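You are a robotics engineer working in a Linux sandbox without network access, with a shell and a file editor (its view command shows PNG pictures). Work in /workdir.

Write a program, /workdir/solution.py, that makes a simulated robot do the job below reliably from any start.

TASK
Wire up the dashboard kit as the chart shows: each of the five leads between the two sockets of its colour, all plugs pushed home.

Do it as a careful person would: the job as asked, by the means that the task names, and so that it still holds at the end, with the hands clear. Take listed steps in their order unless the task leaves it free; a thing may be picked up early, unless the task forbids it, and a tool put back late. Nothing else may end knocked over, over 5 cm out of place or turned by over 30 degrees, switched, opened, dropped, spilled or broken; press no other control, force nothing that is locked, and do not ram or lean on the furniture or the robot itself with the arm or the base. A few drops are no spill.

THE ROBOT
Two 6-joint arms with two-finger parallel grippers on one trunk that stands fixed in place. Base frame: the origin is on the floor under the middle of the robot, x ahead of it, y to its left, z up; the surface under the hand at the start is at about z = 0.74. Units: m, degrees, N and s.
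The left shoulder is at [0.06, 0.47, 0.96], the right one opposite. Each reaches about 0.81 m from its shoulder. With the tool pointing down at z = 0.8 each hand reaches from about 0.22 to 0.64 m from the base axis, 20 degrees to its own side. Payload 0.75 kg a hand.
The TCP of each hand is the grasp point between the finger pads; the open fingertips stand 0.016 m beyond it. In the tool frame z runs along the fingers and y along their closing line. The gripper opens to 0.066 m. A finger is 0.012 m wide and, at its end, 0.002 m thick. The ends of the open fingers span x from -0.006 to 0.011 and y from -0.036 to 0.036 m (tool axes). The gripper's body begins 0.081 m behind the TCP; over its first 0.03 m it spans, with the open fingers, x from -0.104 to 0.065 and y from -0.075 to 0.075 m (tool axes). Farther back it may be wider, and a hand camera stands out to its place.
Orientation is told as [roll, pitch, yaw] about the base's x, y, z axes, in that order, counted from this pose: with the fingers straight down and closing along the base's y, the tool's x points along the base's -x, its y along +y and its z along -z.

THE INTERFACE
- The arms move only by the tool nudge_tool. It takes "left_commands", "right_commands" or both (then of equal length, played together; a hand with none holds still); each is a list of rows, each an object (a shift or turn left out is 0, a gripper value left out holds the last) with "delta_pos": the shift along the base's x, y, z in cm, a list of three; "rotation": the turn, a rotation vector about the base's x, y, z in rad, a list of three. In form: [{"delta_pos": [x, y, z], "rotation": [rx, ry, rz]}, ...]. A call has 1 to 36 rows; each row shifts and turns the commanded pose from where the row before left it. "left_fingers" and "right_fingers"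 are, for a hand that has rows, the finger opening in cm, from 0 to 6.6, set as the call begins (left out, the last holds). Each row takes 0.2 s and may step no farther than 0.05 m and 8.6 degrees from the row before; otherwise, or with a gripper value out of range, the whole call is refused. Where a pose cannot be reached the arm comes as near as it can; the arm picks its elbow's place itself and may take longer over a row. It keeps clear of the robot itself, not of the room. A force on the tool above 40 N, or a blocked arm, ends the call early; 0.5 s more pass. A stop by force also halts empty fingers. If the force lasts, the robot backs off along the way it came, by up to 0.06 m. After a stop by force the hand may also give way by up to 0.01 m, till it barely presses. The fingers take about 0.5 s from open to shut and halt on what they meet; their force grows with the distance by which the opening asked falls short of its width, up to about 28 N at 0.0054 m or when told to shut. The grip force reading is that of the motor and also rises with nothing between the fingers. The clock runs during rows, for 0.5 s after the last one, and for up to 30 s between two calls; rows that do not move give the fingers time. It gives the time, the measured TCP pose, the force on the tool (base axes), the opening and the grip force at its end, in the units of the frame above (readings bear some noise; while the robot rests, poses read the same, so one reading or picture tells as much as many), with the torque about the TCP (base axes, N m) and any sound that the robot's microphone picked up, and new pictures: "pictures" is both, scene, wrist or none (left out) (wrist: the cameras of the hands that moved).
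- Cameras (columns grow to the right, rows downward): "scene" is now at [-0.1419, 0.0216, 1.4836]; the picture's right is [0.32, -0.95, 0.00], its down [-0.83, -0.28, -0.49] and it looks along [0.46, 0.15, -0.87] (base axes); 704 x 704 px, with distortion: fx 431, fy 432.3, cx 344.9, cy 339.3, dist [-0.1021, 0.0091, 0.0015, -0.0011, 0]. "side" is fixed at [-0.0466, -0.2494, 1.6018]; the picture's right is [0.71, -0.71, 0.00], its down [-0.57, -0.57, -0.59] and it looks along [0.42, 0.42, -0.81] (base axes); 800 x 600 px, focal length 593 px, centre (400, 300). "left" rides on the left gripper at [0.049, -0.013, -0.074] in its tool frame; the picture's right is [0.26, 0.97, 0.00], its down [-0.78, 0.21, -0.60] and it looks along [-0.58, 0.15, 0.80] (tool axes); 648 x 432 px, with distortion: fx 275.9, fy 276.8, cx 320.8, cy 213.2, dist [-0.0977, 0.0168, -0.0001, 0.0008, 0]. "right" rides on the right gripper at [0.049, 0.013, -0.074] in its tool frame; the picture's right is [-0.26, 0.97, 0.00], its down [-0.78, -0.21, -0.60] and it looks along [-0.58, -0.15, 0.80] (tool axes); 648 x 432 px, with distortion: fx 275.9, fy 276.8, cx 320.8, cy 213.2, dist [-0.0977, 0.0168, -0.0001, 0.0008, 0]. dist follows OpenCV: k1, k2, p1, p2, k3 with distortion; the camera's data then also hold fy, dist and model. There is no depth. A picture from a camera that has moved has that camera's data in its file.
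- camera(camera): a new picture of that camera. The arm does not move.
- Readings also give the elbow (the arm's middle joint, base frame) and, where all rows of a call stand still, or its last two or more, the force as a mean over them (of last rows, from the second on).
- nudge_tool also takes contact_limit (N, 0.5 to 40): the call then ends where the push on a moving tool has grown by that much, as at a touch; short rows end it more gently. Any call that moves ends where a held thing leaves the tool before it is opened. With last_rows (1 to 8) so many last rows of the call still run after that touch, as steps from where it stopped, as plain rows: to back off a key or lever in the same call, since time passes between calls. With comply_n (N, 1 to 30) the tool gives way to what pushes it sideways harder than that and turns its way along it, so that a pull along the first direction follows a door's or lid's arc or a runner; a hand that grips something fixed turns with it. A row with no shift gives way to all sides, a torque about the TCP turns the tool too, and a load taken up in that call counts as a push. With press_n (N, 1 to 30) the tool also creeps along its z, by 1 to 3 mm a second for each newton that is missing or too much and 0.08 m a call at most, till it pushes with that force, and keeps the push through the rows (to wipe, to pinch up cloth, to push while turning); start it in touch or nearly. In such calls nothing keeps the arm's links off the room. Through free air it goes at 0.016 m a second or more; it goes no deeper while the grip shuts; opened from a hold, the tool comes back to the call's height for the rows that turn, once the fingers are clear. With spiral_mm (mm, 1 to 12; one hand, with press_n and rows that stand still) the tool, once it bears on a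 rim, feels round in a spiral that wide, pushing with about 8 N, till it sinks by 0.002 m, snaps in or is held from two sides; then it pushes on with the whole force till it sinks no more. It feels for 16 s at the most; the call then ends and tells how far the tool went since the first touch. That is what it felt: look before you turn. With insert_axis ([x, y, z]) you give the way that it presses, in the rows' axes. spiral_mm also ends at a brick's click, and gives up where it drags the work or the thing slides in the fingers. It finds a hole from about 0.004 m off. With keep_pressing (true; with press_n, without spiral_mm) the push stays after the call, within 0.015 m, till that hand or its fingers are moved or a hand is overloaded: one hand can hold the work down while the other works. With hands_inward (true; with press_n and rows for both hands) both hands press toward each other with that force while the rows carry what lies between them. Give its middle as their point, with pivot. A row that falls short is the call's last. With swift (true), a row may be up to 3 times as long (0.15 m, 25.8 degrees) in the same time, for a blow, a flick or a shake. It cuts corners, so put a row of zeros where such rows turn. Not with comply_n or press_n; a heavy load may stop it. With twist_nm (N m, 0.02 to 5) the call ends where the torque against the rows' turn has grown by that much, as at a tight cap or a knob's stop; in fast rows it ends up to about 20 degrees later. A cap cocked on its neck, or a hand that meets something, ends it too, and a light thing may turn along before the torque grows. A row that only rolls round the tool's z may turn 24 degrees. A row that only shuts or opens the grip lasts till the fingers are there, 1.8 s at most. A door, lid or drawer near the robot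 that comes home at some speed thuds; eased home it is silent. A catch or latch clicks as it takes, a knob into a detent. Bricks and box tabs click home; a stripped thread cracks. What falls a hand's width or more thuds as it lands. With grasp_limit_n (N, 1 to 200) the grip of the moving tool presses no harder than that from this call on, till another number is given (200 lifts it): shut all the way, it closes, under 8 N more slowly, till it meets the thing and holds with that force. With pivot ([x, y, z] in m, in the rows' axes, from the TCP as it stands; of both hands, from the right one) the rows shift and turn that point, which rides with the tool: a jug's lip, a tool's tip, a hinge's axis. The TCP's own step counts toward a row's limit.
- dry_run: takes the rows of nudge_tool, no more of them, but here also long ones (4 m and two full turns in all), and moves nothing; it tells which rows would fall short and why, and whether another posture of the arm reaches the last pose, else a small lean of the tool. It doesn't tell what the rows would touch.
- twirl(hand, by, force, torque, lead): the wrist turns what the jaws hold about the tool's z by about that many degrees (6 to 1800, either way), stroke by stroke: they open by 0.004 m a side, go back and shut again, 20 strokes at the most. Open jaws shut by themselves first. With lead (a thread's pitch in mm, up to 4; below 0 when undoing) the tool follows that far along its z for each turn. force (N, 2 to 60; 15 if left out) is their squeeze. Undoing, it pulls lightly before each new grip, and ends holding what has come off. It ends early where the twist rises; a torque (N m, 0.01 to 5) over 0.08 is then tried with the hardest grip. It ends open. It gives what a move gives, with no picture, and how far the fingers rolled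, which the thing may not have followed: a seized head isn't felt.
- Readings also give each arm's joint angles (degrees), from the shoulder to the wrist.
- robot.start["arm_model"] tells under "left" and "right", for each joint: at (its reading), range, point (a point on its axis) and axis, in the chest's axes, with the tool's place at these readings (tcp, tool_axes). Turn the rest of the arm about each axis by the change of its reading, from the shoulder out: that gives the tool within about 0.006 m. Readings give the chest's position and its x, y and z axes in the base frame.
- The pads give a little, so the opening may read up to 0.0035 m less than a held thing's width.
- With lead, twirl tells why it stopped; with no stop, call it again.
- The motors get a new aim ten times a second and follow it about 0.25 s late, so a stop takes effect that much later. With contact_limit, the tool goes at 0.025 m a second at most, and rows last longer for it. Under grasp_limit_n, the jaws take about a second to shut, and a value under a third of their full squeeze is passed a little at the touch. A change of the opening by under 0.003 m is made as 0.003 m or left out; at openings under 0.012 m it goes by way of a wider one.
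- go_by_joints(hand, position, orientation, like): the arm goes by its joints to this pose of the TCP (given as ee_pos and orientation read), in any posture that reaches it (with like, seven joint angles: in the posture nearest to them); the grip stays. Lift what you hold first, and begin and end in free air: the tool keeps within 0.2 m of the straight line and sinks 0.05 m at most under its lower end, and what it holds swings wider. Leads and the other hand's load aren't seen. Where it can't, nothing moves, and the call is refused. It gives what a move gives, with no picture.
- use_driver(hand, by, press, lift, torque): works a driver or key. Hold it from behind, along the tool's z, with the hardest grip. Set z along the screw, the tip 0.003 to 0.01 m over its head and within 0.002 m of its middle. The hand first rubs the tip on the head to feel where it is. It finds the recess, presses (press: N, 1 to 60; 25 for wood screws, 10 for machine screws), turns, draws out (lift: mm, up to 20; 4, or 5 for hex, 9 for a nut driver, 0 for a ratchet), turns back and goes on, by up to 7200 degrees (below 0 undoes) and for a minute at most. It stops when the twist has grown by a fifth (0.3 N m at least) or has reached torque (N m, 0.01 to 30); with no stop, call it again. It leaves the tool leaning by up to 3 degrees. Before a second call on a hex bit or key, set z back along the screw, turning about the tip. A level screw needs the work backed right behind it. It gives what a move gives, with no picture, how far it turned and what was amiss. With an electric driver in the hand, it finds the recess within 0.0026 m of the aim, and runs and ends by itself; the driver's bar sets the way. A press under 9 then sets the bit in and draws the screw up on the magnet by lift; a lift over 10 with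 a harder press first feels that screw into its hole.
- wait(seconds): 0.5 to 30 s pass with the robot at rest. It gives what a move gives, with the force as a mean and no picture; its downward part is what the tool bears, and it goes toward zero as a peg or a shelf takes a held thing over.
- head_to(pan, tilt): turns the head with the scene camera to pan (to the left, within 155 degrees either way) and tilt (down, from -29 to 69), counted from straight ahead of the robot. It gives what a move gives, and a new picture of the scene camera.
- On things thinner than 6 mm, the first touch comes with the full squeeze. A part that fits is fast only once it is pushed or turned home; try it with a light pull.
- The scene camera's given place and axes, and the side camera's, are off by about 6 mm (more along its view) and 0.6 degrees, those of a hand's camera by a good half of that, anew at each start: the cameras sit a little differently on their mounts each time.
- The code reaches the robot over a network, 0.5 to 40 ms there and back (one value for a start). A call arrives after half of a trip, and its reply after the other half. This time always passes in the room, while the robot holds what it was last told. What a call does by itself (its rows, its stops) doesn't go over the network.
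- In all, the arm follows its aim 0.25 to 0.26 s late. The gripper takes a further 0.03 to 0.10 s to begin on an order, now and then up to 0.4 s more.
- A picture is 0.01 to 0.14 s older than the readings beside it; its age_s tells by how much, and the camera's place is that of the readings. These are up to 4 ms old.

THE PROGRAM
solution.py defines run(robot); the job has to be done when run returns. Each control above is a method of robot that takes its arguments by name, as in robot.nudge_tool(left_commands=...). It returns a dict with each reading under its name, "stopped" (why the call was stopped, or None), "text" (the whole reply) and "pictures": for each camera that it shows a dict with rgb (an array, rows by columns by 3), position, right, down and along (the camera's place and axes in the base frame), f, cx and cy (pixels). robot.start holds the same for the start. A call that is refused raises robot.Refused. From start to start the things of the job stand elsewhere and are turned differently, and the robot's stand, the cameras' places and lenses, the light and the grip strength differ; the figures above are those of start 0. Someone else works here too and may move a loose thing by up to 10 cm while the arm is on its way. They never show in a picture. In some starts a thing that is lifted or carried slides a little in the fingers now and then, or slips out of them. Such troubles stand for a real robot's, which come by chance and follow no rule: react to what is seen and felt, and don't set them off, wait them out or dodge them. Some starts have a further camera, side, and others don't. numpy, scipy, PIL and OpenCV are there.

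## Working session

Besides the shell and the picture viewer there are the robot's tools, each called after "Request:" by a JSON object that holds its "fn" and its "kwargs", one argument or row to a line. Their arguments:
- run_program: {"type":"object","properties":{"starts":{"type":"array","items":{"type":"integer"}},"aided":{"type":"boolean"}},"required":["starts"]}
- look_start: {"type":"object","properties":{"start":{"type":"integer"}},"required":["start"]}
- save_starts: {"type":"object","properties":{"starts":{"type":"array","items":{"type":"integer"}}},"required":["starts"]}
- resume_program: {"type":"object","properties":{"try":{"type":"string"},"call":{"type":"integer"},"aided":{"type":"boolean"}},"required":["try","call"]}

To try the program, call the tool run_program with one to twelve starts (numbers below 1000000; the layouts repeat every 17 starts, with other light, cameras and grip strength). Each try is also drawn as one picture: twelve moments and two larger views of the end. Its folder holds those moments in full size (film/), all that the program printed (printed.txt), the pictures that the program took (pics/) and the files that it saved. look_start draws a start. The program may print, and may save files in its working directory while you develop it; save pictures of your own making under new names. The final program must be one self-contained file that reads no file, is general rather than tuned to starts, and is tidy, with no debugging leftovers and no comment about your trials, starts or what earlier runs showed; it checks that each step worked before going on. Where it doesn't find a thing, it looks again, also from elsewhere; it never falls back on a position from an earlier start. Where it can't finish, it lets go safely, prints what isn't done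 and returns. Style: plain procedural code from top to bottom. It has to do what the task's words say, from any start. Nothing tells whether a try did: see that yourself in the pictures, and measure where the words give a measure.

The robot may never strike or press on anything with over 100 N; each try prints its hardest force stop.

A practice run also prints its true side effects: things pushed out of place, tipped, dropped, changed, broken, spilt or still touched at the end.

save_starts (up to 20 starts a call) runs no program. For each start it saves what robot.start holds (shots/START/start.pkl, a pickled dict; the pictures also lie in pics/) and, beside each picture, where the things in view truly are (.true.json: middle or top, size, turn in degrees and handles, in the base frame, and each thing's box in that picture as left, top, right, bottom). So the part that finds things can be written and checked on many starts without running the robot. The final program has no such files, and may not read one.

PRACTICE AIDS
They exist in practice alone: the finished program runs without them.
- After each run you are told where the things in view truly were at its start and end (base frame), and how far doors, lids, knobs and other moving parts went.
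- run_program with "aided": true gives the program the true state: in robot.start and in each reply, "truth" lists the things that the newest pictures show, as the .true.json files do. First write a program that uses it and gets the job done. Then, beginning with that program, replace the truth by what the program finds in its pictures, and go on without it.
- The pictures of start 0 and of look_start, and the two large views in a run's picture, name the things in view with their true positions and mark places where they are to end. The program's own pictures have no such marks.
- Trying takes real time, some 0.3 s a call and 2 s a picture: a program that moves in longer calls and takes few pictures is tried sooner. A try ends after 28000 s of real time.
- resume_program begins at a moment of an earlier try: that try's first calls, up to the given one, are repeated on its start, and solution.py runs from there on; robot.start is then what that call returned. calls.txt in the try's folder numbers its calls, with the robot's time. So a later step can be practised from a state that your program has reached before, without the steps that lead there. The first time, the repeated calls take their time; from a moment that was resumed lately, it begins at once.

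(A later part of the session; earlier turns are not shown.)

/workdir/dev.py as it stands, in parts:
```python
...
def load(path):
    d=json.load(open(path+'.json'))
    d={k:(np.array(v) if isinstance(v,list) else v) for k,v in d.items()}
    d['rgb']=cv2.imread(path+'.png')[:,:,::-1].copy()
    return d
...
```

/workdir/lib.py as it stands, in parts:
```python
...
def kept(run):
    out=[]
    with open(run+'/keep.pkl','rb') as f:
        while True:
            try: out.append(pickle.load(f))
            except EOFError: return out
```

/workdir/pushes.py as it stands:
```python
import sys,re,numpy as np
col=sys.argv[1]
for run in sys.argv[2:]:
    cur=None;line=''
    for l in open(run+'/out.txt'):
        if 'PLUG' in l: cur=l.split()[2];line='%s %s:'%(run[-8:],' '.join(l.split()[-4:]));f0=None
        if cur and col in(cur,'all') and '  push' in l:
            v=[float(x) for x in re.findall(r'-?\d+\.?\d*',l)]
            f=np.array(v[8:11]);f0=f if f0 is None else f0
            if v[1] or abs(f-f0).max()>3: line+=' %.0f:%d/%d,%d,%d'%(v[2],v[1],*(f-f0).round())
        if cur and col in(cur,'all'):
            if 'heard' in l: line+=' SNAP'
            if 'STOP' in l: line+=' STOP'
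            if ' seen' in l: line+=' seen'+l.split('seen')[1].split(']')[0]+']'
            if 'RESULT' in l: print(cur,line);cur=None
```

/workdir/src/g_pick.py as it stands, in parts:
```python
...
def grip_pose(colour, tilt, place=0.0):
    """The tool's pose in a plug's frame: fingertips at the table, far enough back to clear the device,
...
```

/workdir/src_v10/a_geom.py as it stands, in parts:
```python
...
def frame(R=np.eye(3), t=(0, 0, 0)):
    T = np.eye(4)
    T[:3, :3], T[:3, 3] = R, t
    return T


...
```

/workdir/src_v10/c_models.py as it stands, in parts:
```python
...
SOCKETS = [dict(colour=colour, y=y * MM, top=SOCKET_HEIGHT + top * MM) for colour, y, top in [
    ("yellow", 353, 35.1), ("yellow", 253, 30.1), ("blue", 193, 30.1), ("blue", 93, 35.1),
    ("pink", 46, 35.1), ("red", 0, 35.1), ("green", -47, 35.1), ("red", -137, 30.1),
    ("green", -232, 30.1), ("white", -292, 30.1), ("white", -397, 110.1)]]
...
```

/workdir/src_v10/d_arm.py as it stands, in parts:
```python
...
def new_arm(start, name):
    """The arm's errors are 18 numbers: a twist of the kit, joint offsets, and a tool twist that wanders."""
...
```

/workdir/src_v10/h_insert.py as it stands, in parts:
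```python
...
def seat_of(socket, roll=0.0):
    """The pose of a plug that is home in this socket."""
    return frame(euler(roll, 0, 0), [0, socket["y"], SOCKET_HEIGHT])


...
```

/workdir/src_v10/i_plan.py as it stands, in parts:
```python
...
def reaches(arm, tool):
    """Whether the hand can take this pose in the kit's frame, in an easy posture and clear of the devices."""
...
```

View /workdir/tmp/k8.png

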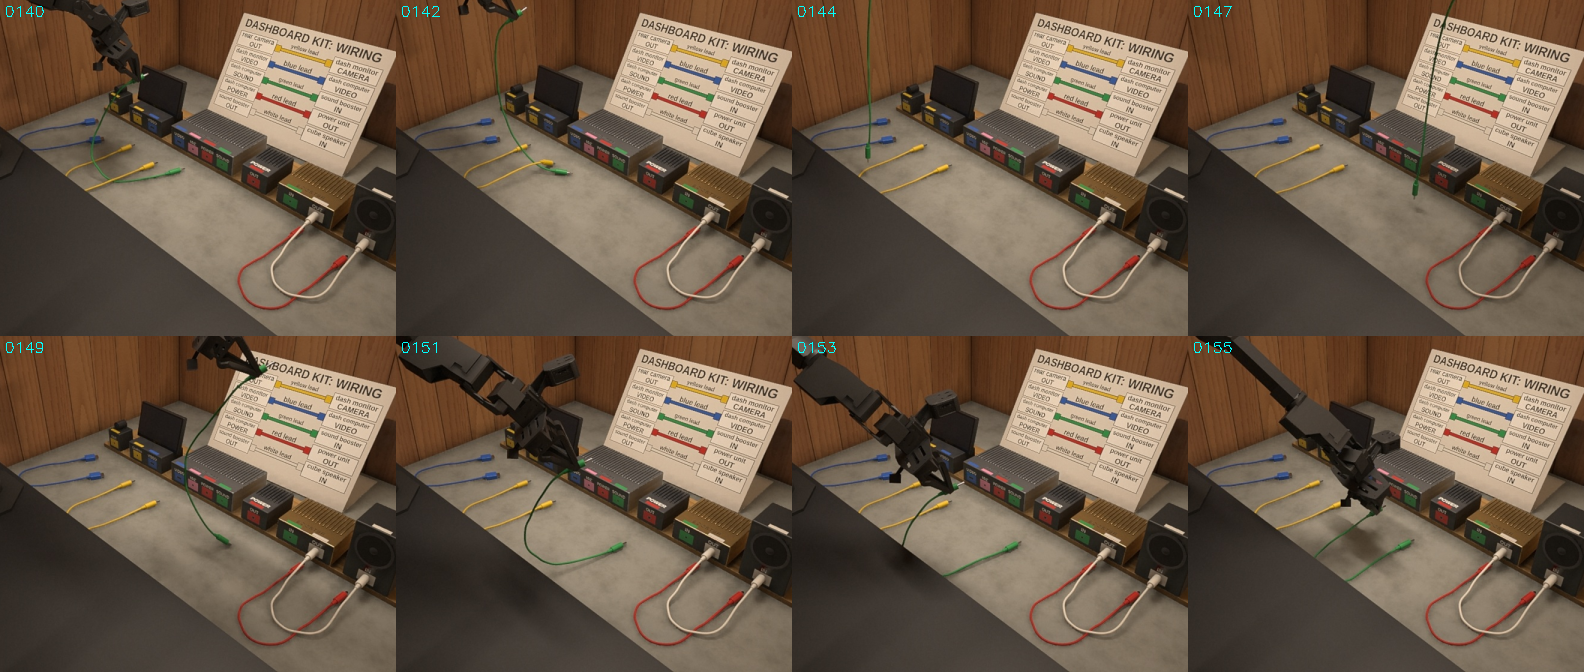

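View /workdir/tmp/k.png

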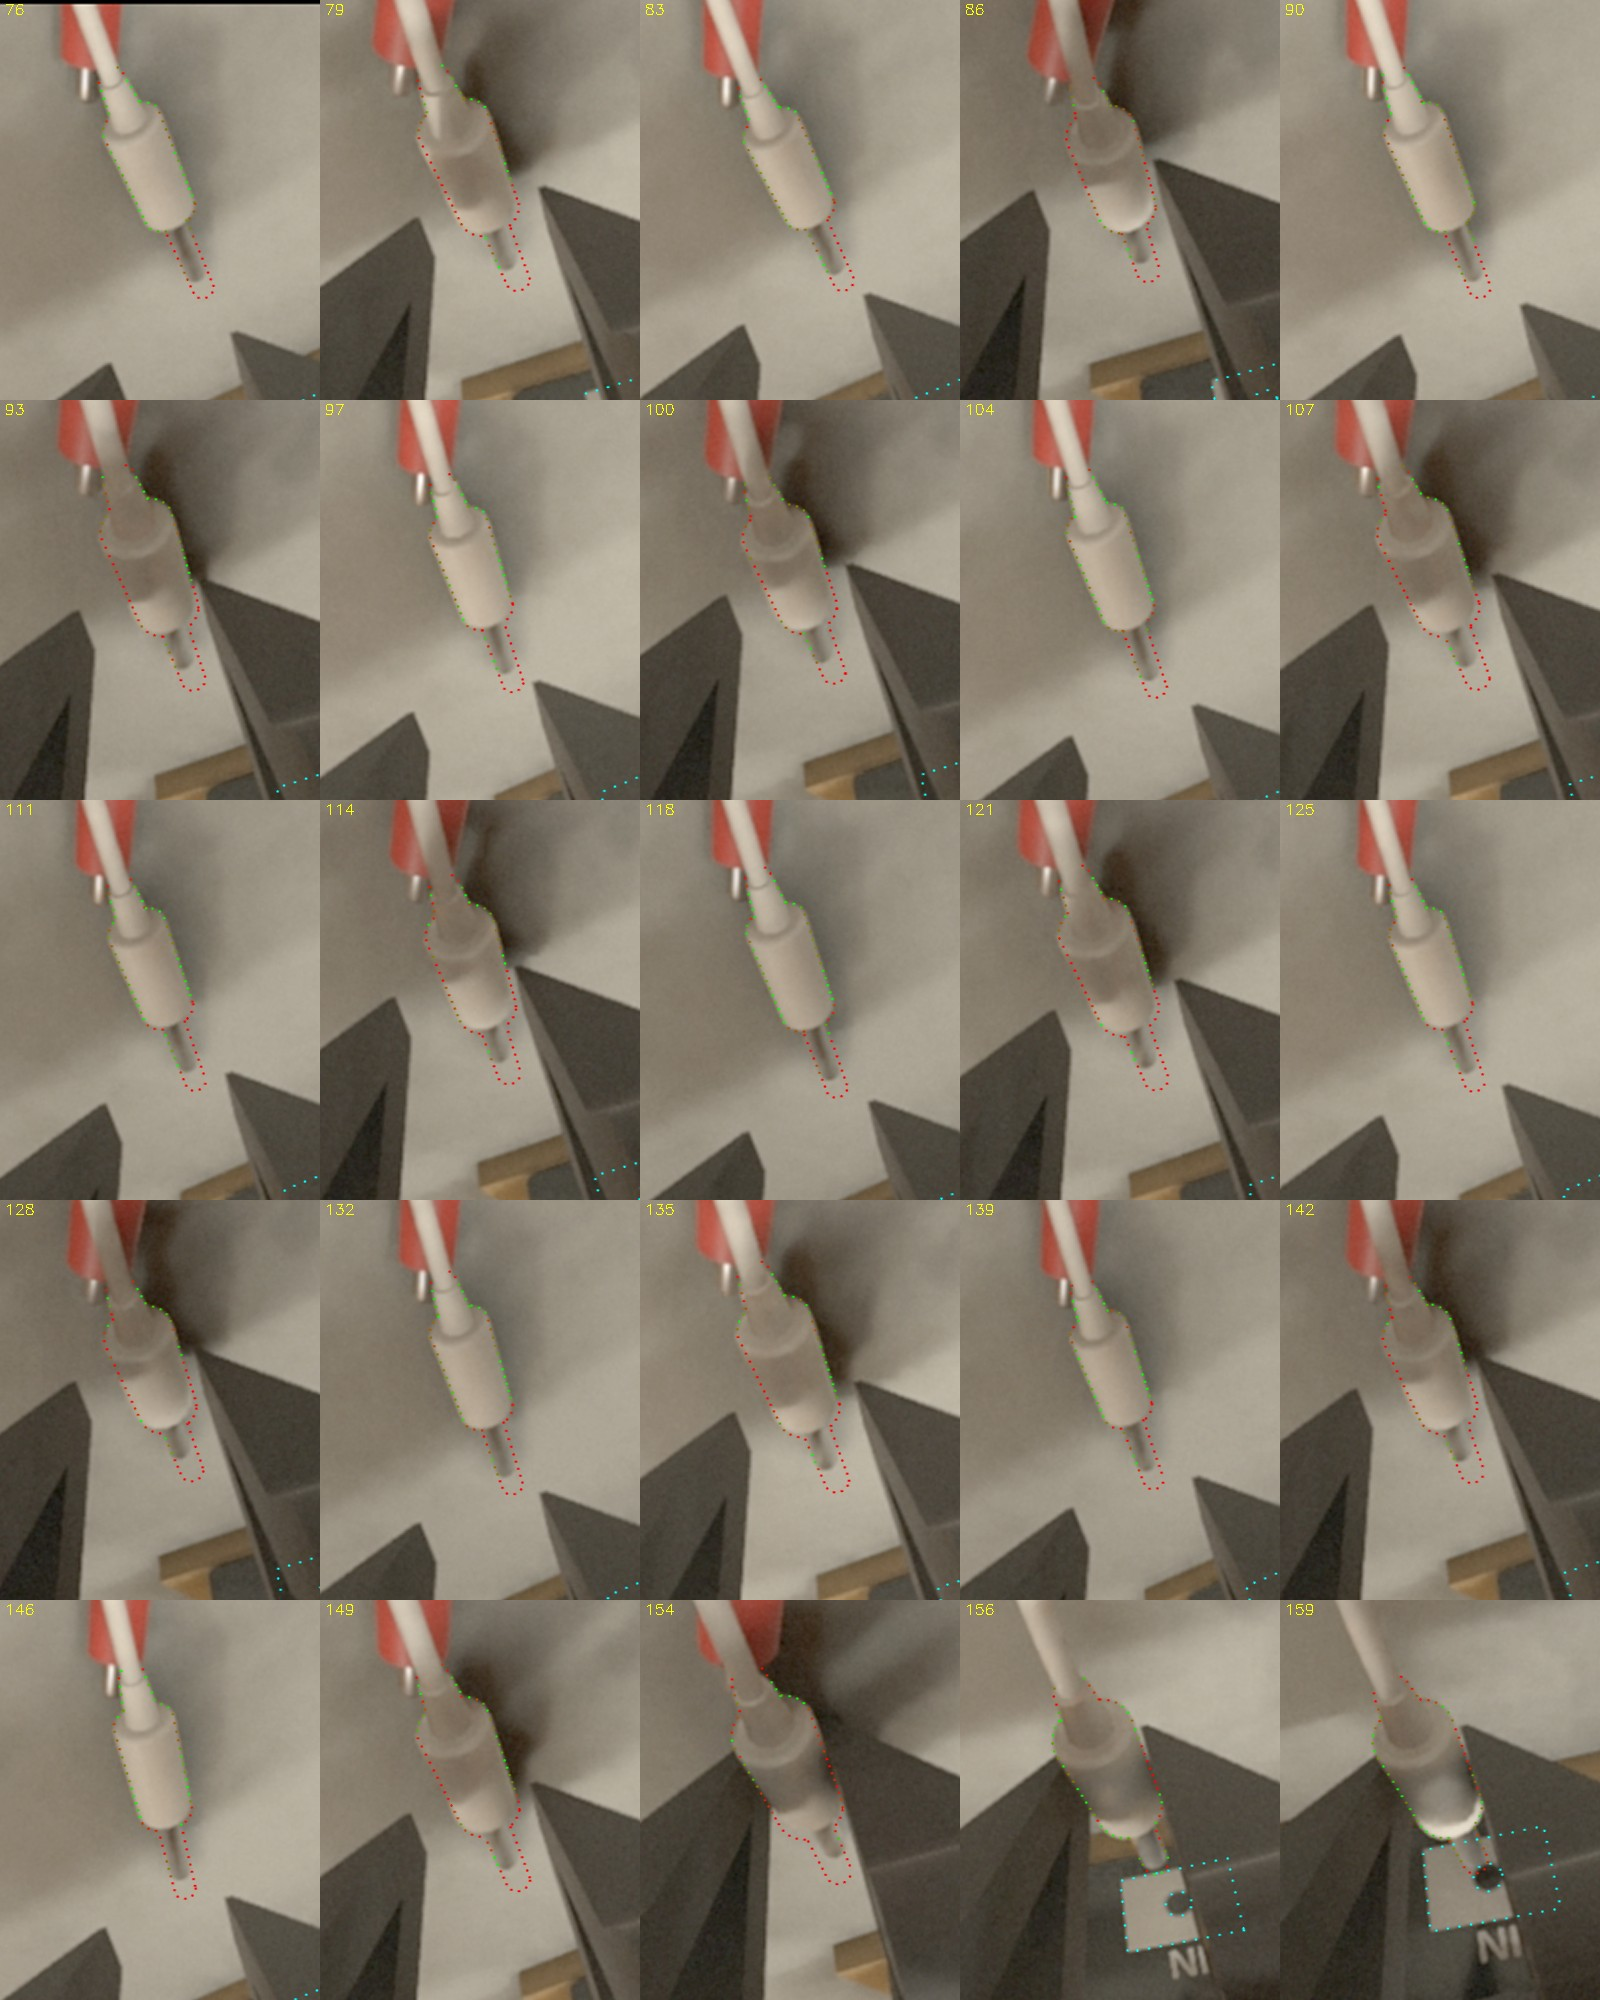

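```bash
cd /workdir && echo "--- push_home start5"; awk '$1>=352 && $1<=386' runs/010_start5/out.txt | grep -v "kit 0" | cut -c1-170; echo "--- start0 blue fail";  awk '$1>=201 && $1<=222' runs/010_start0/out.txt | grep -v "kit 0"| cut -c1-170; cat tmp/bias.py; ./py tmp/bias.py runs/010_start0 runs/010_start5 runs/010_start2 runs/011_start8 | tail -30
```

```text
--- push_home start5
352   push 0.0 [ 5.6 -0.1 -0.3] [0.  0.5 0.3] [-12.6   6.5   5.5] [0.8 1. ]
353   push 4.0 [ 7.2 -0.2  0.8] [ 0.2  0.3 -0.1] [-10.    0.5   3.1] [2.8 3.3]
354   push 4.0 [ 7.6 -0.2  0.7] [0.2 0.4 0.3] [-12.8   3.3   4. ] [1.1 4.1]
355   push 8.0 [ 7.6 -0.1  0.8] [0.2 0.4 0.2] [-19.1   6.    2.5] [1.2 5.4]
356   push 12.0 [8.  0.  0.7] [0.1 0.4 0.5] [-19.7   4.    2.4] [2.9 5.9]
357   push 16.0 [8.4 0.  0.6] [0.1 0.6 0.4] [-22.8   2.1   0.2] [3.4 6.3]
358   push 20.0 [8.6 0.  0.5] [0.2 0.6 0.4] [-27.7   5.5   1.2] [2.7 5.3]
359   push 24.0 [9.1 0.1 0.5] [0.1 0.5 0.4] [-29.2   3.7   2.3] [4.1 5. ]
360   push 28.0 [9.5 0.2 0.5] [0.2 0.5 0.4] [-35.5   4.8   0.9] [4.4 5.3]
362   held 0.54 [ 0.1  2.5  0.5 -2.   0.1 -0.4]
362    seen [ 7.2 -0.  -0.1] [0.5 3.2 0.8]
362  snapped False
364   go left [-18.1   0.7  95.1] err [-0.1  0.3 -0.3  0.8 -2.1 -1. ] [ 0.4  0.  -3.9]
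365   go left [-40.8   0.   74.4] err [-0.1 -0.1  0.2 -1.2 -0.7  2. ] [ 0.9 -0.1  2. ]
366   in socket 0.67 red 0.0 [-0.   0.3  1.6 -3.1 -0.2 -0. ]
367   go left [-43.1   0.   44.4] err [ 0.  -0.  -0.2 -1.2 -0.1  0.5] [ 1.2 -1.2  3.1]
369   run_up err [ 0.2  0.2  0.2 -0.2  1.1 -0.2] [-0.8 -0.6 -0.3  3.  -4.1  7. ]
371   run_up err [-0.2  0.1 -0.   0.8  0.2 -0. ] [-0.6 -0.7 -0.2  2.3 -4.2  6.9]
372   closed 0.0059 [ 0.   0.1  0.  -1.1  0.  -0.2]
373   held 0.40 [-0.   0.6 -0.5  0.6 -0.1 -0.2]
374   push 0.0 [ 7.5 -0.1 -2.8] [-0.   0.8  0.1] [-10.8   5.    2.9] [0. 0.]
375   push 4.0 [ 7.6 -0.2 -2.9] [-0.   0.6  0.2] [-9.8  2.3  2.7] [0.7 0.3]
376   push 8.0 [ 7.7 -0.3 -3. ] [0.  0.4 0.5] [-11.9   1.8   3.2] [-0.2  0.5]
377   push 12.0 [ 7.9 -0.9 -2.3] [0.  0.3 0.4] [-16.9   2.9   2.1] [-1.4  1. ]
378   push 16.0 [ 8.3 -2.2 -1.8] [-0.   0.3  0.1] [-18.7   3.2   2.7] [-1.9  0.8]
379   push 20.0 [ 8.6 -2.5 -1.7] [-0.2  0.2  0.3] [-23.4   3.9   2.4] [-2.3  1. ]
380   push 24.0 [ 9.1 -2.7 -1.6] [-0.2  0.2  0.3] [-27.3   5.6   0.9] [-2.2  1. ]
381   push 28.0 [ 9.4 -3.3 -1.6] [-0.4  0.2  0.5] [-31.3   3.    2.9] [-1.1  0.1]
383   held 0.17 [ 0.  -1.2  0.1  0.4  0.   0.7]
383    seen [ 9.1 -3.2 -1.8] [-0.5  0.2  0.7]
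385   go left [-44.   -1.7  91.7] err [ 0.1  0.2 -0.2 -0.1 -1.8 -1.7] [ 0.   1.2 -4.8]
386   in socket 0.77 red 0.0 [-0.  -0.4  1.6 -3.6 -0.2  0. ]
386  push_home False
386 RESULT True
--- start0 blue fail
201 SURVEY ['green -94 17 30 (1.35)', 'red -83 -377 -20 (1.11)', 'red -55 -281 -20 (1.09)', 'white -118 -46 0 (1.39)', 'white -138 -144 -10 (1.38)', 'blue -53 129 -70 (1.
201 PLUG blue [-53.2 128.8] 0.093 left 20 0
202   go left [-58.1 142.3  73.4] err [ 0.   0.4 -0.1  0.   0.1  2.6] [-5.4  0.8  1.5]
203   on table 0.46 [ 0.1  0.5 10.4  0.9 -1.6  0. ]
205   run_up err [-0.3  0.7 -0.4 -4.1 -0.1 -1.6] [ 0.4 -0.8  0.   4.2  0.6  3.8]
206   on table 0.34 [-0.1  0.8 -1.7  1.5  0.7 -0.2]
208   run_up err [-0.2  0.5 -0.  -1.5 -0.5 -0.8] [ 0.5 -1.2  0.   5.3  0.9  4.4]
210   run_up err [ 0.1 -0.1  0.   1.  -1.2  0.1] [ 0.4 -1.1  0.   4.5  1.7  4.4]
212   run_up err [-0.1 -0.1  0.2 -0.4  0.5 -0.9] [ 0.5 -1.  -0.1  4.8  1.3  5. ]
213   down [-0.1  0.1 -0.3 -2.2 -0.4  0.1] [0.7 2.  6.4]
214   closed 0.0199 [ 0.   0.1  0.  -0.8  0.  -0.1]
215   held 0.24 [-0.4  1.1 -0.4 -0.3  0.9  0.4]
216   go left [-49.1  91.9  46.7] err [ 1.1 -0.4 -0.1  0.6  0.2 -1.6] [ 2.  -0.4  2. ]
217   held 0.20 [-0.2  4.1 -0.2 -3.8 -0.3 -3. ]
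218   go left [-78.5  92.1  45. ] err [ 0.1 -0.2  0.1  4.4 -1.  -0.6] [ 4.9 -2.7 -3.2]
219   go left [-75.1  91.9  37.7] err [ 0.1 -0.1 -0.1 -1.5  4.1 -0.5] [ 0.2 -0.7  1.8]
220   go left [-75.1  91.9  18.7] err [ 0.5 -0.5 -0.1  1.9  2.7  4.5] [-7.   8.5 14.1]
222   go left [-79.9  89.4  68.8] err [-0.4  0.4  0.1 -2.6 -5.9  0.1] [ 3.6 -1.7 -2.4]
222 RESULT False
from lib import *
import collections
B=collections.defaultdict(list)
for run in sys.argv[1:]:
    for name,n,k in kept(run):
        if name=='held' and k['truth']:
            E=inv(k['kit'])@k['T'];c=k['colour']
            L=PLUGS[c]['pin']+.038
            ce=apply(E,[PLUGS[c]['pin']-L/2,0,0])
            ts=[np.array(t['centre'])-[.498,.2,.74] for t in k['truth'] if t['name']==c+' lead plug']
            if not ts: continue
            t=min(ts,key=lambda t:norm(t-ce));tip=apply(E,[PLUGS[c]['pin'],0,0])[0]
            B[c,'table' if E[2,3]<.02 else 'air' if tip<0 else 'in',run[-8:]].append((ce-t)*1000)
for k in sorted(B): print(k,len(B[k]),np.mean(B[k],0),np.std(B[k],0))
('red', 'in', '0_start5') 4 [ 1.94 -0.23 -0.51] [1.51 0.81 0.87]
('red', 'in', '1_start8') 2 [-0.87 -0.34  0.72] [0.21 0.16 0.32]
('red', 'table', '0_start0') 2 [ 0.99 -0.09 -0.25] [0.35 0.1  0.24]
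('red', 'table', '0_start2') 3 [ 0.44 -0.09 -1.05] [0.54 0.54 0.53]
('red', 'table', '0_start5') 4 [ 1.28  0.9  -1.01] [0.81 1.72 1.44]
('red', 'table', '1_start8') 4 [ 0.91  0.79 -0.73] [0.4  0.66 0.61]
('white', 'air', '0_start0') 12 [ 0.16 -0.05 -0.03] [0.76 0.26 0.49]
('white', 'air', '0_start2') 6 [ 2.7  -0.67 -1.17] [3.19 0.87 2.02]
('white', 'air', '0_start5') 8 [-0.57  0.18  0.36] [0.72 0.37 0.35]
('white', 'air', '1_start8') 8 [-0.89  0.31  0.39] [0.74 0.34 0.62]
('white', 'in', '0_start0') 3 [-0.22  0.37  0.29] [0.7  0.28 0.52]
('white', 'in', '0_start2') 2 [0.21 0.44 0.  ] [1.48 0.06 0.98]
('white', 'in', '0_start5') 2 [-0.88  0.92  0.93] [0.3  0.4  0.27]
('white', 'in', '1_start8') 2 [-1.    0.66  1.02] [0.21 0.17 0.08]
('white', 'table', '0_start0') 3 [ 0.49 -0.6  -0.52] [1.28 0.76 0.95]
('white', 'table', '0_start2') 4 [-0.71 -1.36 -0.37] [0.4  1.9  1.25]
('white', 'table', '0_start5') 2 [-0.18 -1.24  0.74] [0.18 0.36 0.95]
('white', 'table', '1_start8') 2 [1.21 0.99 0.04] [0.51 0.5  0.38]
('yellow', 'air', '0_start0') 12 [-0.01 -0.28  0.62] [0.23 0.46 0.39]
('yellow', 'air', '0_start2') 6 [ 0.28 -0.18  0.3 ] [0.52 0.29 0.45]
('yellow', 'air', '0_start5') 6 [-0.42 -0.41  0.49] [0.45 0.37 0.24]
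('yellow', 'air', '1_start8') 10 [-0.43 -0.35  1.04] [0.34 0.35 0.38]
('yellow', 'in', '0_start0') 3 [-0.33 -0.22  0.47] [0.37 0.13 0.02]
('yellow', 'in', '0_start2') 2 [-0.44 -0.36  0.74] [0.73 0.1  0.62]
('yellow', 'in', '0_start5') 2 [-0.78 -0.51  0.66] [0.1  0.36 0.41]
('yellow', 'in', '1_start8') 3 [-0.63 -0.38  0.53] [0.36 0.21 0.2 ]
('yellow', 'table', '0_start0') 2 [ 0.23 -0.07  0.17] [0.29 0.3  0.35]
('yellow', 'table', '0_start2') 2 [-0.18 -0.03 -0.76] [1.32 0.05 0.05]
('yellow', 'table', '0_start5') 2 [ 0.3  -0.53  0.24] [0.14 0.66 0.32]
('yellow', 'table', '1_start8') 3 [ 0.4   0.02 -0.09] [0.69 0.28 0.43]
```

```bash
cd /workdir && ./py tmp/bias.py runs/009* runs/010* runs/011* | grep air; python pushes.py all runs/011_start8 runs/011_start10 runs/010_start5 | cut -c1-230 | head -40
```

```text
('blue', 'air', '0_start0') 7 [ 0.47  0.32 -0.57] [0.54 0.56 1.66]
('blue', 'air', '0_start2') 9 [ 0.62 -0.06 -0.75] [0.48 0.28 0.32]
('blue', 'air', '0_start5') 8 [ 0.51  0.04 -0.94] [0.34 0.3  0.43]
('blue', 'air', '0_start8') 8 [ 0.55 -0.13 -0.88] [0.32 0.29 0.45]
('blue', 'air', '1_start8') 9 [ 0.65 -0.18 -1.01] [0.27 0.28 0.45]
('blue', 'air', '9_start1') 8 [ 0.76  0.12 -1.07] [0.47 0.33 0.31]
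('blue', 'air', '_start11') 7 [ 0.3  -0.07 -0.87] [0.32 0.33 0.29]
('blue', 'air', '_start16') 7 [ 0.94 -0.2  -1.41] [0.27 0.37 0.38]
('green', 'air', '0_start0') 8 [ 0.21 -0.17 -0.16] [0.39 0.36 0.52]
('green', 'air', '0_start2') 8 [ 0.7  -0.49  0.2 ] [0.32 0.48 0.68]
('green', 'air', '0_start5') 5 [ 0.06 -0.07  0.11] [0.47 0.19 0.32]
('green', 'air', '0_start8') 4 [-0.51 -0.07  0.1 ] [0.79 0.53 0.55]
('green', 'air', '1_start8') 9 [-0.29 -0.2   0.2 ] [0.34 0.25 0.59]
('green', 'air', '_start10') 5 [ 0.17 -0.09  0.1 ] [0.3  0.08 0.19]
('red', 'air', '0_start0') 12 [ 0.29  0.01 -0.24] [0.39 0.3  0.36]
('red', 'air', '0_start2') 9 [ 1.31 -0.1  -1.41] [0.7  0.35 1.17]
('red', 'air', '0_start5') 5 [ 1.67  0.26 -0.71] [1.84 0.39 1.25]
('red', 'air', '1_start8') 9 [-0.29 -0.08  0.53] [0.62 0.26 0.24]
('white', 'air', '0_start0') 12 [ 0.16 -0.05 -0.03] [0.76 0.26 0.49]
('white', 'air', '0_start2') 6 [ 2.7  -0.67 -1.17] [3.19 0.87 2.02]
('white', 'air', '0_start5') 8 [-0.57  0.18  0.36] [0.72 0.37 0.35]
('white', 'air', '0_start8') 4 [-1.73  0.67  1.35] [0.27 0.14 0.4 ]
('white', 'air', '1_start8') 8 [-0.89  0.31  0.39] [0.74 0.34 0.62]
('white', 'air', '9_start1') 4 [-0.65  0.12  0.53] [0.25 0.19 0.4 ]
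('white', 'air', '_start10') 6 [ 0.49 -0.18  0.01] [0.69 0.3  0.52]
('white', 'air', '_start11') 6 [-0.55  0.31  0.68] [0.29 0.33 0.3 ]
('white', 'air', '_start16') 11 [-0.58 -0.08  0.28] [0.61 0.29 0.23]
('yellow', 'air', '0_start0') 12 [-0.01 -0.28  0.62] [0.23 0.46 0.39]
('yellow', 'air', '0_start2') 6 [ 0.28 -0.18  0.3 ] [0.52 0.29 0.45]
('yellow', 'air', '0_start5') 6 [-0.42 -0.41  0.49] [0.45 0.37 0.24]
('yellow', 'air', '0_start8') 8 [-0.22 -0.13  0.54] [0.56 0.27 0.55]
('yellow', 'air', '1_start8') 10 [-0.43 -0.35  1.04] [0.34 0.35 0.38]
white 1_start8 -0.397 right 20 0: 1:0/-4,-2,3 9:0/-8,-4,3 9:0/-10,-3,3 10:4/-8,-2,0 12:8/-7,1,-3 14:8/-7,-1,-2 16:8/-13,-4,3 16:8/-14,-4,0 17:12/-18,-3,0 17:12/-17,-1,-1 18:16/-21,-2,1 20:20/-18,0,-3 23:20/-17,0,-2 27:20/-18,-1,0 
white 1_start8 -0.292 right 20 0: 11:4/-5,0,0 13:8/-4,3,-1 17:8/-6,0,-1 18:8/-10,-4,2 18:8/-9,0,2 19:12/-13,-1,0 20:12/-12,2,0 22:16/-13,0,-3 22:16/-14,3,1 25:20/-11,4,-2 28:20/-16,-3,1 SNAP 30:20/-18,-1,0 30:0/-12,-3,1 seen [28.8
green 1_start8 -0.047 left 20 0: 3:0/2,-4,1 4:0/-4,4,2 5:0/-4,0,1 7:4/-3,-1,0 7:4/-4,1,0 9:8/-10,2,0 11:8/-9,0,1 SNAP 13:8/-11,1,0 14:0/-15,2,3 seen [13.8 -0.1  0.4]
green 1_start8 -0.232 left 20 -15: 2:0/-2,2,4 2:0/-7,7,5 4:4/2,-6,1 4:4/-6,6,1 7:8/-5,1,0 8:8/-9,4,0 9:12/-15,6,2 10:12/-17,6,2 10:16/-21,4,1 SNAP 14:20/-10,-12,-1 14:0/-16,6,3 seen [13.9 -0.2 -0.7]
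red 1_start8 0.0 left 20 0: 3:0/-3,1,4 5:0/-4,0,4 5:0/-8,4,2 6:4/-8,-1,2 7:8/-8,-1,-1 8:8/-10,1,-1 SNAP 10:8/-15,2,2 10:0/-16,2,4 seen [ 9.3 -0.2  0.9]
red 1_start8 -0.137 left 20 0: 2:0/-4,3,3 2:0/-4,2,3 4:4/-1,-4,6 4:4/-10,8,0 5:8/-13,2,-1 5:8/-9,-2,3 6:12/-14,2,-1 7:12/-12,-2,0 SNAP 10:16/-16,3,-1 10:0/-11,0,5 seen [ 8.9 -0.1  0.7]
blue 1_start8 0.193 left 20 0: 2:0/-3,1,1 3:0/-4,0,3 4:4/-7,2,0 4:4/-9,1,-1 5:8/-12,1,0 8:12/-12,0,-3 SNAP 10:12/-17,1,0 10:0/-16,0,1 seen [ 9.4  0.1 -0.9]
blue 1_start8 0.093 left 20 0: 3:0/-4,1,2 3:0/-7,1,3 4:4/-6,2,0 5:8/-13,2,1 6:12/-16,2,0 8:16/-12,0,-3 SNAP 10:16/-18,2,1 10:0/-16,2,5 seen [ 9.1 -0.  -0.6]
yellow 1_start8 0.253 left 20 0:
yellow 1_start8 0.353 left 15 0: 2:0/-4,1,0 4:0/-7,0,3 7:0/-6,1,2 8:0/-8,1,2 8:4/-9,1,1 9:8/-15,0,-2 12:12/-13,0,-2 SNAP 14:12/-16,0,-1 14:0/-18,0,1 seen [13.5 -0.6  0.9]
yellow 1_start8 0.253 left 15 0: 1:0/-1,-1,5 1:0/-7,-1,6 1:4/-10,-1,6 1:8/-15,0,5 seen [ 0.8 -0.1 -0.9] 1:0/-3,-2,1 3:4/-2,-1,-1 3:4/-3,-1,0 4:8/-6,-1,-2 6:8/-4,0,-1 7:8/-6,0,-2 7:8/-5,0,0 8:12/-9,0,0 9:12/-12,0,0 10:16/-14,0,1 12
white _start10 -0.292 right 20 0: 11:0/-4,-2,1 12:0/-6,-2,2 14:4/-3,2,-3 15:4/-6,-2,0 17:4/-8,-1,1 17:4/-7,-2,2 18:8/-10,-2,0 19:8/-13,-1,1 20:12/-16,-3,0 21:12/-14,-1,0 23:16/-15,0,0 27:16/-16,0,-1 SNAP 30:16/-18,-2,0 30:0/-16,-4
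white _start10 -0.397 right 20 0:
white _start10 -0.397 right 20 0:
white _start10 -0.397 right 20 0:
white _start10 -0.397 right 20 0:
white _start10 -0.397 right 20 0:
white _start10 -0.397 right 20 0:
white _start10 -0.397 right 20 0:
white _start10 -0.397 right 20 0:
white _start10 -0.397 right 20 0:
white _start10 -0.397 right 20 0:
white _start10 -0.397 right 20 0: 0:0/-3,-2,0 2:0/-5,-3,0 2:0/-9,-5,3 5:4/-3,0,0 8:4/-3,-3,-2 10:4/-3,0,0 12:4/-8,-2,3 14:4/-8,-4,1 16:4/-7,-3,0 18:4/-8,-2,2 19:4/-13,-4,3 20:4/-12,-4,2 21:8/-15,-1,1 21:8/-16,-3,0 22:12/-17,-2,0 2
green _start10 -0.047 left 20 0: 2:0/-6,3,2 4:4/-2,0,0 5:4/-4,1,2 7:4/-4,0,0 8:4/-6,0,1 9:8/-9,1,-1 10:12/-12,1,-1 11:12/-13,0,1 SNAP 13:16/-8,-3,-3 14:0/-11,0,0 seen [13.4 -0.5  1.1]
green _start10 -0.232 left 20 -15: 5:0/-4,2,3 8:0/6,-12,0 8:0/-6,7,2 9:4/-6,-1,0 10:8/-9,1,-1 11:12/-10,-1,1 11:12/-12,-2,0 SNAP 15:16/-12,-3,-2 15:0/-1,-10,3 seen [13.5 -0.2  0.2]
green 0_start5 -0.047 left 20 0: 4:0/-4,1,2 8:0/-5,2,2 9:4/-6,0,-1 10:8/-9,0,-1 10:8/-9,0,-2 SNAP 14:12/-11,0,-1 14:0/-15,3,1 seen [13.6 -0.3  0.9]
white 0_start5 -0.292 right 20 0: 12:0/-5,-3,2 14:4/0,7,-2 15:4/-7,-4,1 17:8/-5,2,-1 18:8/-9,-3,2 19:8/-10,-1,1 20:12/-14,-2,0 20:12/-16,-1,2 21:16/-11,6,2 23:20/-18,-4,-3 27:20/-14,1,-2 SNAP 30:20/-14,0,0 31:0/-11,-2,3 seen [28.8
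blue 0_start5 0.093 left 10 0: 1:0/-4,2,0 2:0/-6,2,1 2:0/-7,1,0 3:4/-8,0,0 4:8/-8,-1,-2 6:12/-14,2,-1 6:12/-19,3,1 SNAP 9:16/-17,1,-4 9:0/-13,1,2 seen [ 9.4 -0.2 -0.8]
yellow 0_start5 0.253 left 15 0: -0:0/-5,-1,2 -0:4/-8,0,1 0:8/-14,0,2 seen [ 0.3  0.  -0.2] -1:0/-3,0,-3 3:0/-5,-1,1 4:0/-6,0,0 4:4/-6,0,-2 6:8/-7,0,-5 8:8/-11,1,-3 8:8/-14,0,0 9:12/-16,1,-3 9:16/-17,-2,-4 12:20/-16,1,-4 SNAP 14:2
white 0_start5 -0.397 right 20 0: 11:0/-7,-2,3 12:0/-5,-1,1 14:0/-5,-1,1 16:0/-4,2,0 16:0/-7,-1,0 17:4/-6,3,1 19:8/-7,2,-1 19:8/-12,-2,-1 20:12/-14,-1,-1 21:12/-14,0,-1 24:16/-15,0,-2 26:16/-17,-1,2 SNAP 29:16/-15,-1,0 29:0/-16,-1
green 0_start5 -0.232 left 20 -15: 2:0/-7,6,3 5:4/3,-8,-1 8:4/-5,5,0 9:4/-4,-1,2 9:4/-4,0,2 10:8/-12,7,-2 12:12/-11,0,-2 13:12/-9,-1,0 SNAP 15:16/-9,-6,3 15:0/-13,4,3 seen [13.8 -0.3 -0.3]
red 0_start5 -0.137 left 20 0: 2:0/-4,3,2 3:4/-2,-3,4 3:4/-5,2,2 4:8/-11,6,-2 6:12/-7,-5,2 6:12/-12,3,1 6:16/-17,3,0 SNAP 9:20/-11,-3,-5 10:0/-14,5,2 seen [ 9.5 -0.3  0.7]Traceback (most recent call last):
  File "/workdir/pushes.py", line 10, in <module>
    if v[1] or abs(f-f0).max()>3: line+=' %.0f:%d/%d,%d,%d'%(v[2],v[1],*(f-f0).round())
       ~^^^
IndexError: list index out of range
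```

```bash
cd /workdir && cat > tmp/fm.py <<'E'
from lib import *
st=pickle.load(open('shots/0/start.pkl','rb'))
arms=[new_arm(st,n) for n in ('right','left')]
for a in arms: a['base']=inv(frame(t=[0.498,0.2,0.74]))
for s in SOCKETS:
    if s['colour']=='pink': continue
    print(s['colour'],s['y'],[(a['name'][0],roll,[t for t in (5,10,15,20,25,30,35) if reaches(a,seat_of(s,roll)@grip_pose(s['colour'],t))]) for a in arms for roll in (0,-15,15) if any(reaches(a,seat_of(s,roll)@grip_pose(s['colour'],t)) for t in (5,10,15,20,25,30,35))])
ys=np.arange(.45,-.52,-.02)
print(' '*14+''.join('%-5d'%(y*1000+.5) for y in ys[::5]))
for a in arms:
  for tilt in (10,15,20,25):
    for x in (-.03,-.06,-.09,-.12,-.16,-.2):
        print('%5s %d %5.2f '%(a['name'],tilt,x)+''.join('#' if reaches(a,frame(t=[x,y,.006])@grip_pose('yellow',tilt)) else '.' for y in ys))
E
./py tmp/fm.py
```

```text
yellow 0.353 [('l', 0, [5, 10, 15, 20, 25]), ('l', -15, [5, 10, 15, 20, 25, 30]), ('l', 15, [15, 20, 25])]
yellow 0.253 [('l', 0, [15, 20]), ('l', -15, [15, 20, 25]), ('l', 15, [15, 20, 25])]
blue 0.193 [('l', 0, [15, 20, 25]), ('l', -15, [15, 20, 25]), ('l', 15, [15, 20, 25, 30])]
blue 0.093 [('l', 0, [5, 10, 15, 20, 25, 30]), ('l', -15, [15, 20]), ('l', 15, [5, 10, 15, 20, 25, 30, 35])]
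red 0.0 [('l', 0, [5, 10, 15, 20, 25, 30, 35]), ('l', -15, [5, 10, 15, 20, 25]), ('l', 15, [5, 10, 15, 20, 25, 30, 35])]
green -0.047 [('l', 0, [5, 10, 15, 20, 25, 30, 35]), ('l', -15, [5, 10, 15, 20, 25, 30, 35]), ('l', 15, [5, 10, 15, 20, 25, 30, 35])]
red -0.137 [('r', 15, [35]), ('l', 0, [5, 10, 15, 20, 25, 30, 35]), ('l', -15, [5, 10, 15, 20, 25, 30, 35]), ('l', 15, [25, 30, 35])]
green -0.232 [('r', 0, [15, 20, 25, 30, 35]), ('r', -15, [35]), ('r', 15, [5, 10, 15, 20, 25, 30, 35]), ('l', -15, [20, 25, 30, 35])]
white -0.292 [('r', 0, [15, 20, 25, 30, 35]), ('r', -15, [10, 15, 20, 25, 30, 35]), ('r', 15, [15, 20, 25, 30, 35])]
white -0.397 [('r', 0, [20, 25, 30, 35]), ('r', -15, [20, 25, 30, 35]), ('r', 15, [20, 25])]
              450  350  250  150  50   -49  -149 -249 -349 -449 
right 10 -0.03 ..................................#####.......###
right 10 -0.06 .................................######.......###
right 10 -0.09 ................................#################
right 10 -0.12 ...............................##################
right 10 -0.16 ..............................###################
right 10 -0.20 .............................####################
right 15 -0.03 .................................######.......###
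right 15 -0.06 ................................#################
right 15 -0.09 ...............................##################
right 15 -0.12 ..............................###################
right 15 -0.16 ..............................###################
right 15 -0.20 .............................####################
right 20 -0.03 .................................######.......###
right 20 -0.06 ................................#################
right 20 -0.09 ...............................##################
right 20 -0.12 ..............................###################
right 20 -0.16 .............................####################
right 20 -0.20 .............................###################.
right 25 -0.03 ................................#################
right 25 -0.06 ...............................##################
right 25 -0.09 ..............................##################.
right 25 -0.12 ..............................#################..
right 25 -0.16 .............................#################...
right 25 -0.20 ............................##################...
 left 10 -0.03 ################################.................
 left 10 -0.06 #################################................
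 left 10 -0.09 ##################################...............
 left 10 -0.12 ###################################..............
 left 10 -0.16 ######.......#######################.............
 left 10 -0.20 ####...........######################............
 left 15 -0.03 #################################................
 left 15 -0.06 ##################################...............
 left 15 -0.09 #######.....#######################..............
 left 15 -0.12 #####.........######################.............
 left 15 -0.16 ###.............####################.............
 left 15 -0.20 ###.............#####################............
 left 20 -0.03 ######.......####################................
 left 20 -0.06 ####...........###################...............
 left 20 -0.09 ###.............###################..............
 left 20 -0.12 ###.............####################.............
 left 20 -0.16 ##...............####################............
 left 20 -0.20 #.................###################............
 left 25 -0.03 ###.............##################...............
 left 25 -0.06 ###.............###################..............
 left 25 -0.09 #.................##################.............
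 left 25 -0.12 ...................#################.............
 left 25 -0.16 ....................#################............
 left 25 -0.20 ....................##################...........
```

```bash
cd /workdir && for k in "kit" "held" "on table" "mount"; do echo "$k: $(cat runs/009*/out.txt runs/010_start[05]/out.txt runs/011*/out.txt | grep -oE "  $k [01]\.[0-9]" | sort | uniq -c | awk '{printf "%s:%s ", $NF, $1}')"; done; grep -hE "  (kit 0.[0-3]|held 0.[012])" runs/009*/out.txt runs/010_start[05]/out.txt runs/011*/out.txt -H | cut -c1-100 | head -40; cat summ.py pushes.py ed.py; ./py - <<'E'
from lib import *
print({str(k['reply'].get('heard')) for name,n,k in kept('runs/010_start2') if name=='call'}, {k['call']:sorted(k['reply'])[:4] for name,n,k in kept('runs/010_start2') if name=='call'})
E
```

```text
kit: 0.0:11 0.2:5 0.3:17 0.4:57 0.5:94 0.6:152 0.7:116 0.8:1 
held: 0.1:1 0.2:3 0.3:3 0.4:40 0.5:99 0.6:114 0.7:28 
on table: 0.1:1 0.2:13 0.3:7 0.4:30 0.5:30 0.6:48 0.7:20 
mount: 0.7:2 0.8:11 0.9:1 
runs/009_start1/out.txt:129   kit 0.37 [-0.2 -0.   0.   0.1 -1.4  0.1]
runs/009_start1/out.txt:132   kit 0.00 [ 0. -0. -0. -0.  0. -0.]
runs/009_start1/out.txt:137   kit 0.00 [ 0.  0. -0.  0. -0.  0.]
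runs/009_start11/out.txt: 24   kit 0.38 [-0.   0.1  0.   0.3 -0.2  0.4]
runs/009_start11/out.txt:104   kit 0.05 [ 0. -0.  0. -0.  0.  0.]
runs/009_start11/out.txt:111   kit 0.34 [-0.  -0.  -0.   0.  -0.1  0.4]
runs/009_start11/out.txt:148   kit 0.29 [-0.  0.  0.  0.  0.  0.]
runs/009_start16/out.txt:150   kit 0.00 [ 0. -0.  0.  0.  0.  0.]
runs/009_start16/out.txt:155   kit 0.00 [ 0.  0.  0. -0.  0. -0.]
runs/010_start0/out.txt: 78   kit 0.35 [ 0.   0.   0.   0.8  0.1 -0.3]
runs/010_start0/out.txt:109   kit 0.06 [-0.  0. -0.  0.  0. -0.]
runs/010_start0/out.txt:116   kit 0.00 [-0.  0.  0. -0.  0. -0.]
runs/010_start0/out.txt:134   kit 0.37 [ 0.  -0.1 -0.   0.  -0.  -0.2]
runs/010_start0/out.txt:182   kit 0.38 [ 0.1 -0.1  0.1 -0.3 -0.2  0.1]
runs/010_start0/out.txt:215   held 0.24 [-0.4  1.1 -0.4 -0.3  0.9  0.4]
runs/010_start0/out.txt:217   held 0.20 [-0.2  4.1 -0.2 -3.8 -0.3 -3. ]
runs/010_start0/out.txt:263   kit 0.37 [ 0.   0.2 -0.   0.2  0.2  0.1]
runs/010_start0/out.txt:400   kit 0.32 [ 0. -0. -0.  0.  0.  0.]
runs/010_start0/out.txt:405   kit 0.30 [ 0.  0. -0.  0.  0.  0.]
runs/010_start0/out.txt:416   kit 0.27 [-0.  0. -0. -0.  0. -0.]
runs/010_start0/out.txt:425   kit 0.29 [-0.  0.  0.  0.  0.  0.]
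runs/010_start0/out.txt:467   kit 0.39 [-0.   0.  -0.   0.2 -0.1 -0.1]
runs/010_start5/out.txt: 56   kit 0.38 [ 0.2  0.1  0.1 -0.5 -0.5  0.2]
runs/010_start5/out.txt:186   kit 0.33 [-0.   0.  -0.1  0.3  0.3  0.3]
runs/010_start5/out.txt:191   kit 0.24 [-0.  0. -0.  0.  0. -0.]
runs/010_start5/out.txt:342   kit 0.26 [-0. -0. -0. -0.  0.  0.]
runs/010_start5/out.txt:383   held 0.17 [ 0.  -1.2  0.1  0.4  0.   0.7]
runs/010_start5/out.txt:393   kit 0.00 [-0. -0. -0. -0.  0. -0.]
runs/010_start5/out.txt:398   kit 0.00 [ 0.  0. -0.  0.  0.  0.]
runs/011_start10/out.txt:149   kit 0.05 [-0. -0. -0. -0.  0.  0.]
runs/011_start10/out.txt:154   kit 0.00 [-0. -0. -0. -0.  0. -0.]
runs/011_start10/out.txt:154   held 0.24 [ 0.1  0.5  0.8 -0.8 -0.4  0.2]
runs/011_start10/out.txt:198   kit 0.38 [0.  0.1 0.1 0.2 0.2 0.2]
runs/011_start10/out.txt:244   kit 0.38 [0.  0.1 0.  0.8 0.1 0.3]
runs/011_start10/out.txt:249   kit 0.38 [ 0.   0.  -0.   0.1 -0.2 -0.1]
runs/011_start8/out.txt:236   kit 0.38 [ 0.1 -0.   0.1  0.7  0.3  0. ]
runs/011_start8/out.txt:522   kit 0.37 [-0.1  0.3  0.   0.8 -0.5 -0.4]
import sys,re
for run in sys.argv[1:]:
    out=[];cur=None
    for l in open(run+'/out.txt'):
        w=l.split()
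        if len(w)<2: continue
        if w[1] in('PLUG','MOVE'):
            v=re.findall(r'-?\d+\.?\d*',l)
            cur='%s:%s%s'%(w[0],w[2][0],('%d'%(float(v[3])*1000) if w[1]=='PLUG' else '>'))+('L' if 'left' in l else 'R');tries=0;fm=0;snap=False
        elif w[1]=='RESULT' and cur:
            out.append(cur+('/%d'%fm if fm else '')+('x%d'%tries if tries>1 else '')+('' if 'True' in l else ' **FAIL**'));cur=None
        elif cur:
            if w[1]=='try':tries+=1
            if w[1]=='push':fm=max(fm,float(w[2]))
            if w[1]=='STOP':cur+='!' if 'force' in l else '!(%s)'%l[10:70]
            if w[1]=='push_home':cur+='(home %s)'%w[2]
            if w[1]=='TEXT' and 'snap' not in l:cur+='{%s}'%l.split('TEXT')[1].strip()[:40]
        elif w[1] in ('STOP','NOTE','FINAL'): out.append(l.strip()[:150])
    print(run[5:],' '.join(out))
import sys,re,numpy as np
col=sys.argv[1]
for run in sys.argv[2:]:
    cur=None;line=''
    for l in open(run+'/out.txt'):
        if 'PLUG' in l: cur=l.split()[2];line='%s %s:'%(run[-8:],' '.join(l.split()[-4:]));f0=None
        if cur and col in(cur,'all') and '  push' in l:
            v=[float(x) for x in re.findall(r'-?\d+\.?\d*',l)]
            f=np.array(v[8:11]);f0=f if f0 is None else f0
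            if v[1] or abs(f-f0).max()>3: line+=' %.0f:%d/%d,%d,%d'%(v[2],v[1],*(f-f0).round())
        if cur and col in(cur,'all'):
            if 'heard' in l: line+=' SNAP'
            if 'STOP' in l: line+=' STOP'
            if ' seen' in l: line+=' seen'+l.split('seen')[1].split(']')[0]+']'
            if 'RESULT' in l: print(cur,line);cur=None
def sub(f,a,b):
    s=open('/workdir/src/'+f).read();assert s.count(a)==1,(f,a,s.count(a));open('/workdir/src/'+f,'w').write(s.replace(a,b))
def cut(f,a,b,new):
    s=open('/workdir/src/'+f).read();i=s.index(a);j=s.index(b,i) if b else len(s);open('/workdir/src/'+f,'w').write(s[:i]+new+s[j:])
{'None', 'snap'} {'nudge_tool': ['chest axes', 'chest position', 'head pan, tilt', "left joints allow a turn about the tool's z of"], 'head_to': ['chest axes', 'chest position', 'head pan, tilt', 'left_ee_pos'], 'camera': ['stopped', 'taken', 'truth']}
```

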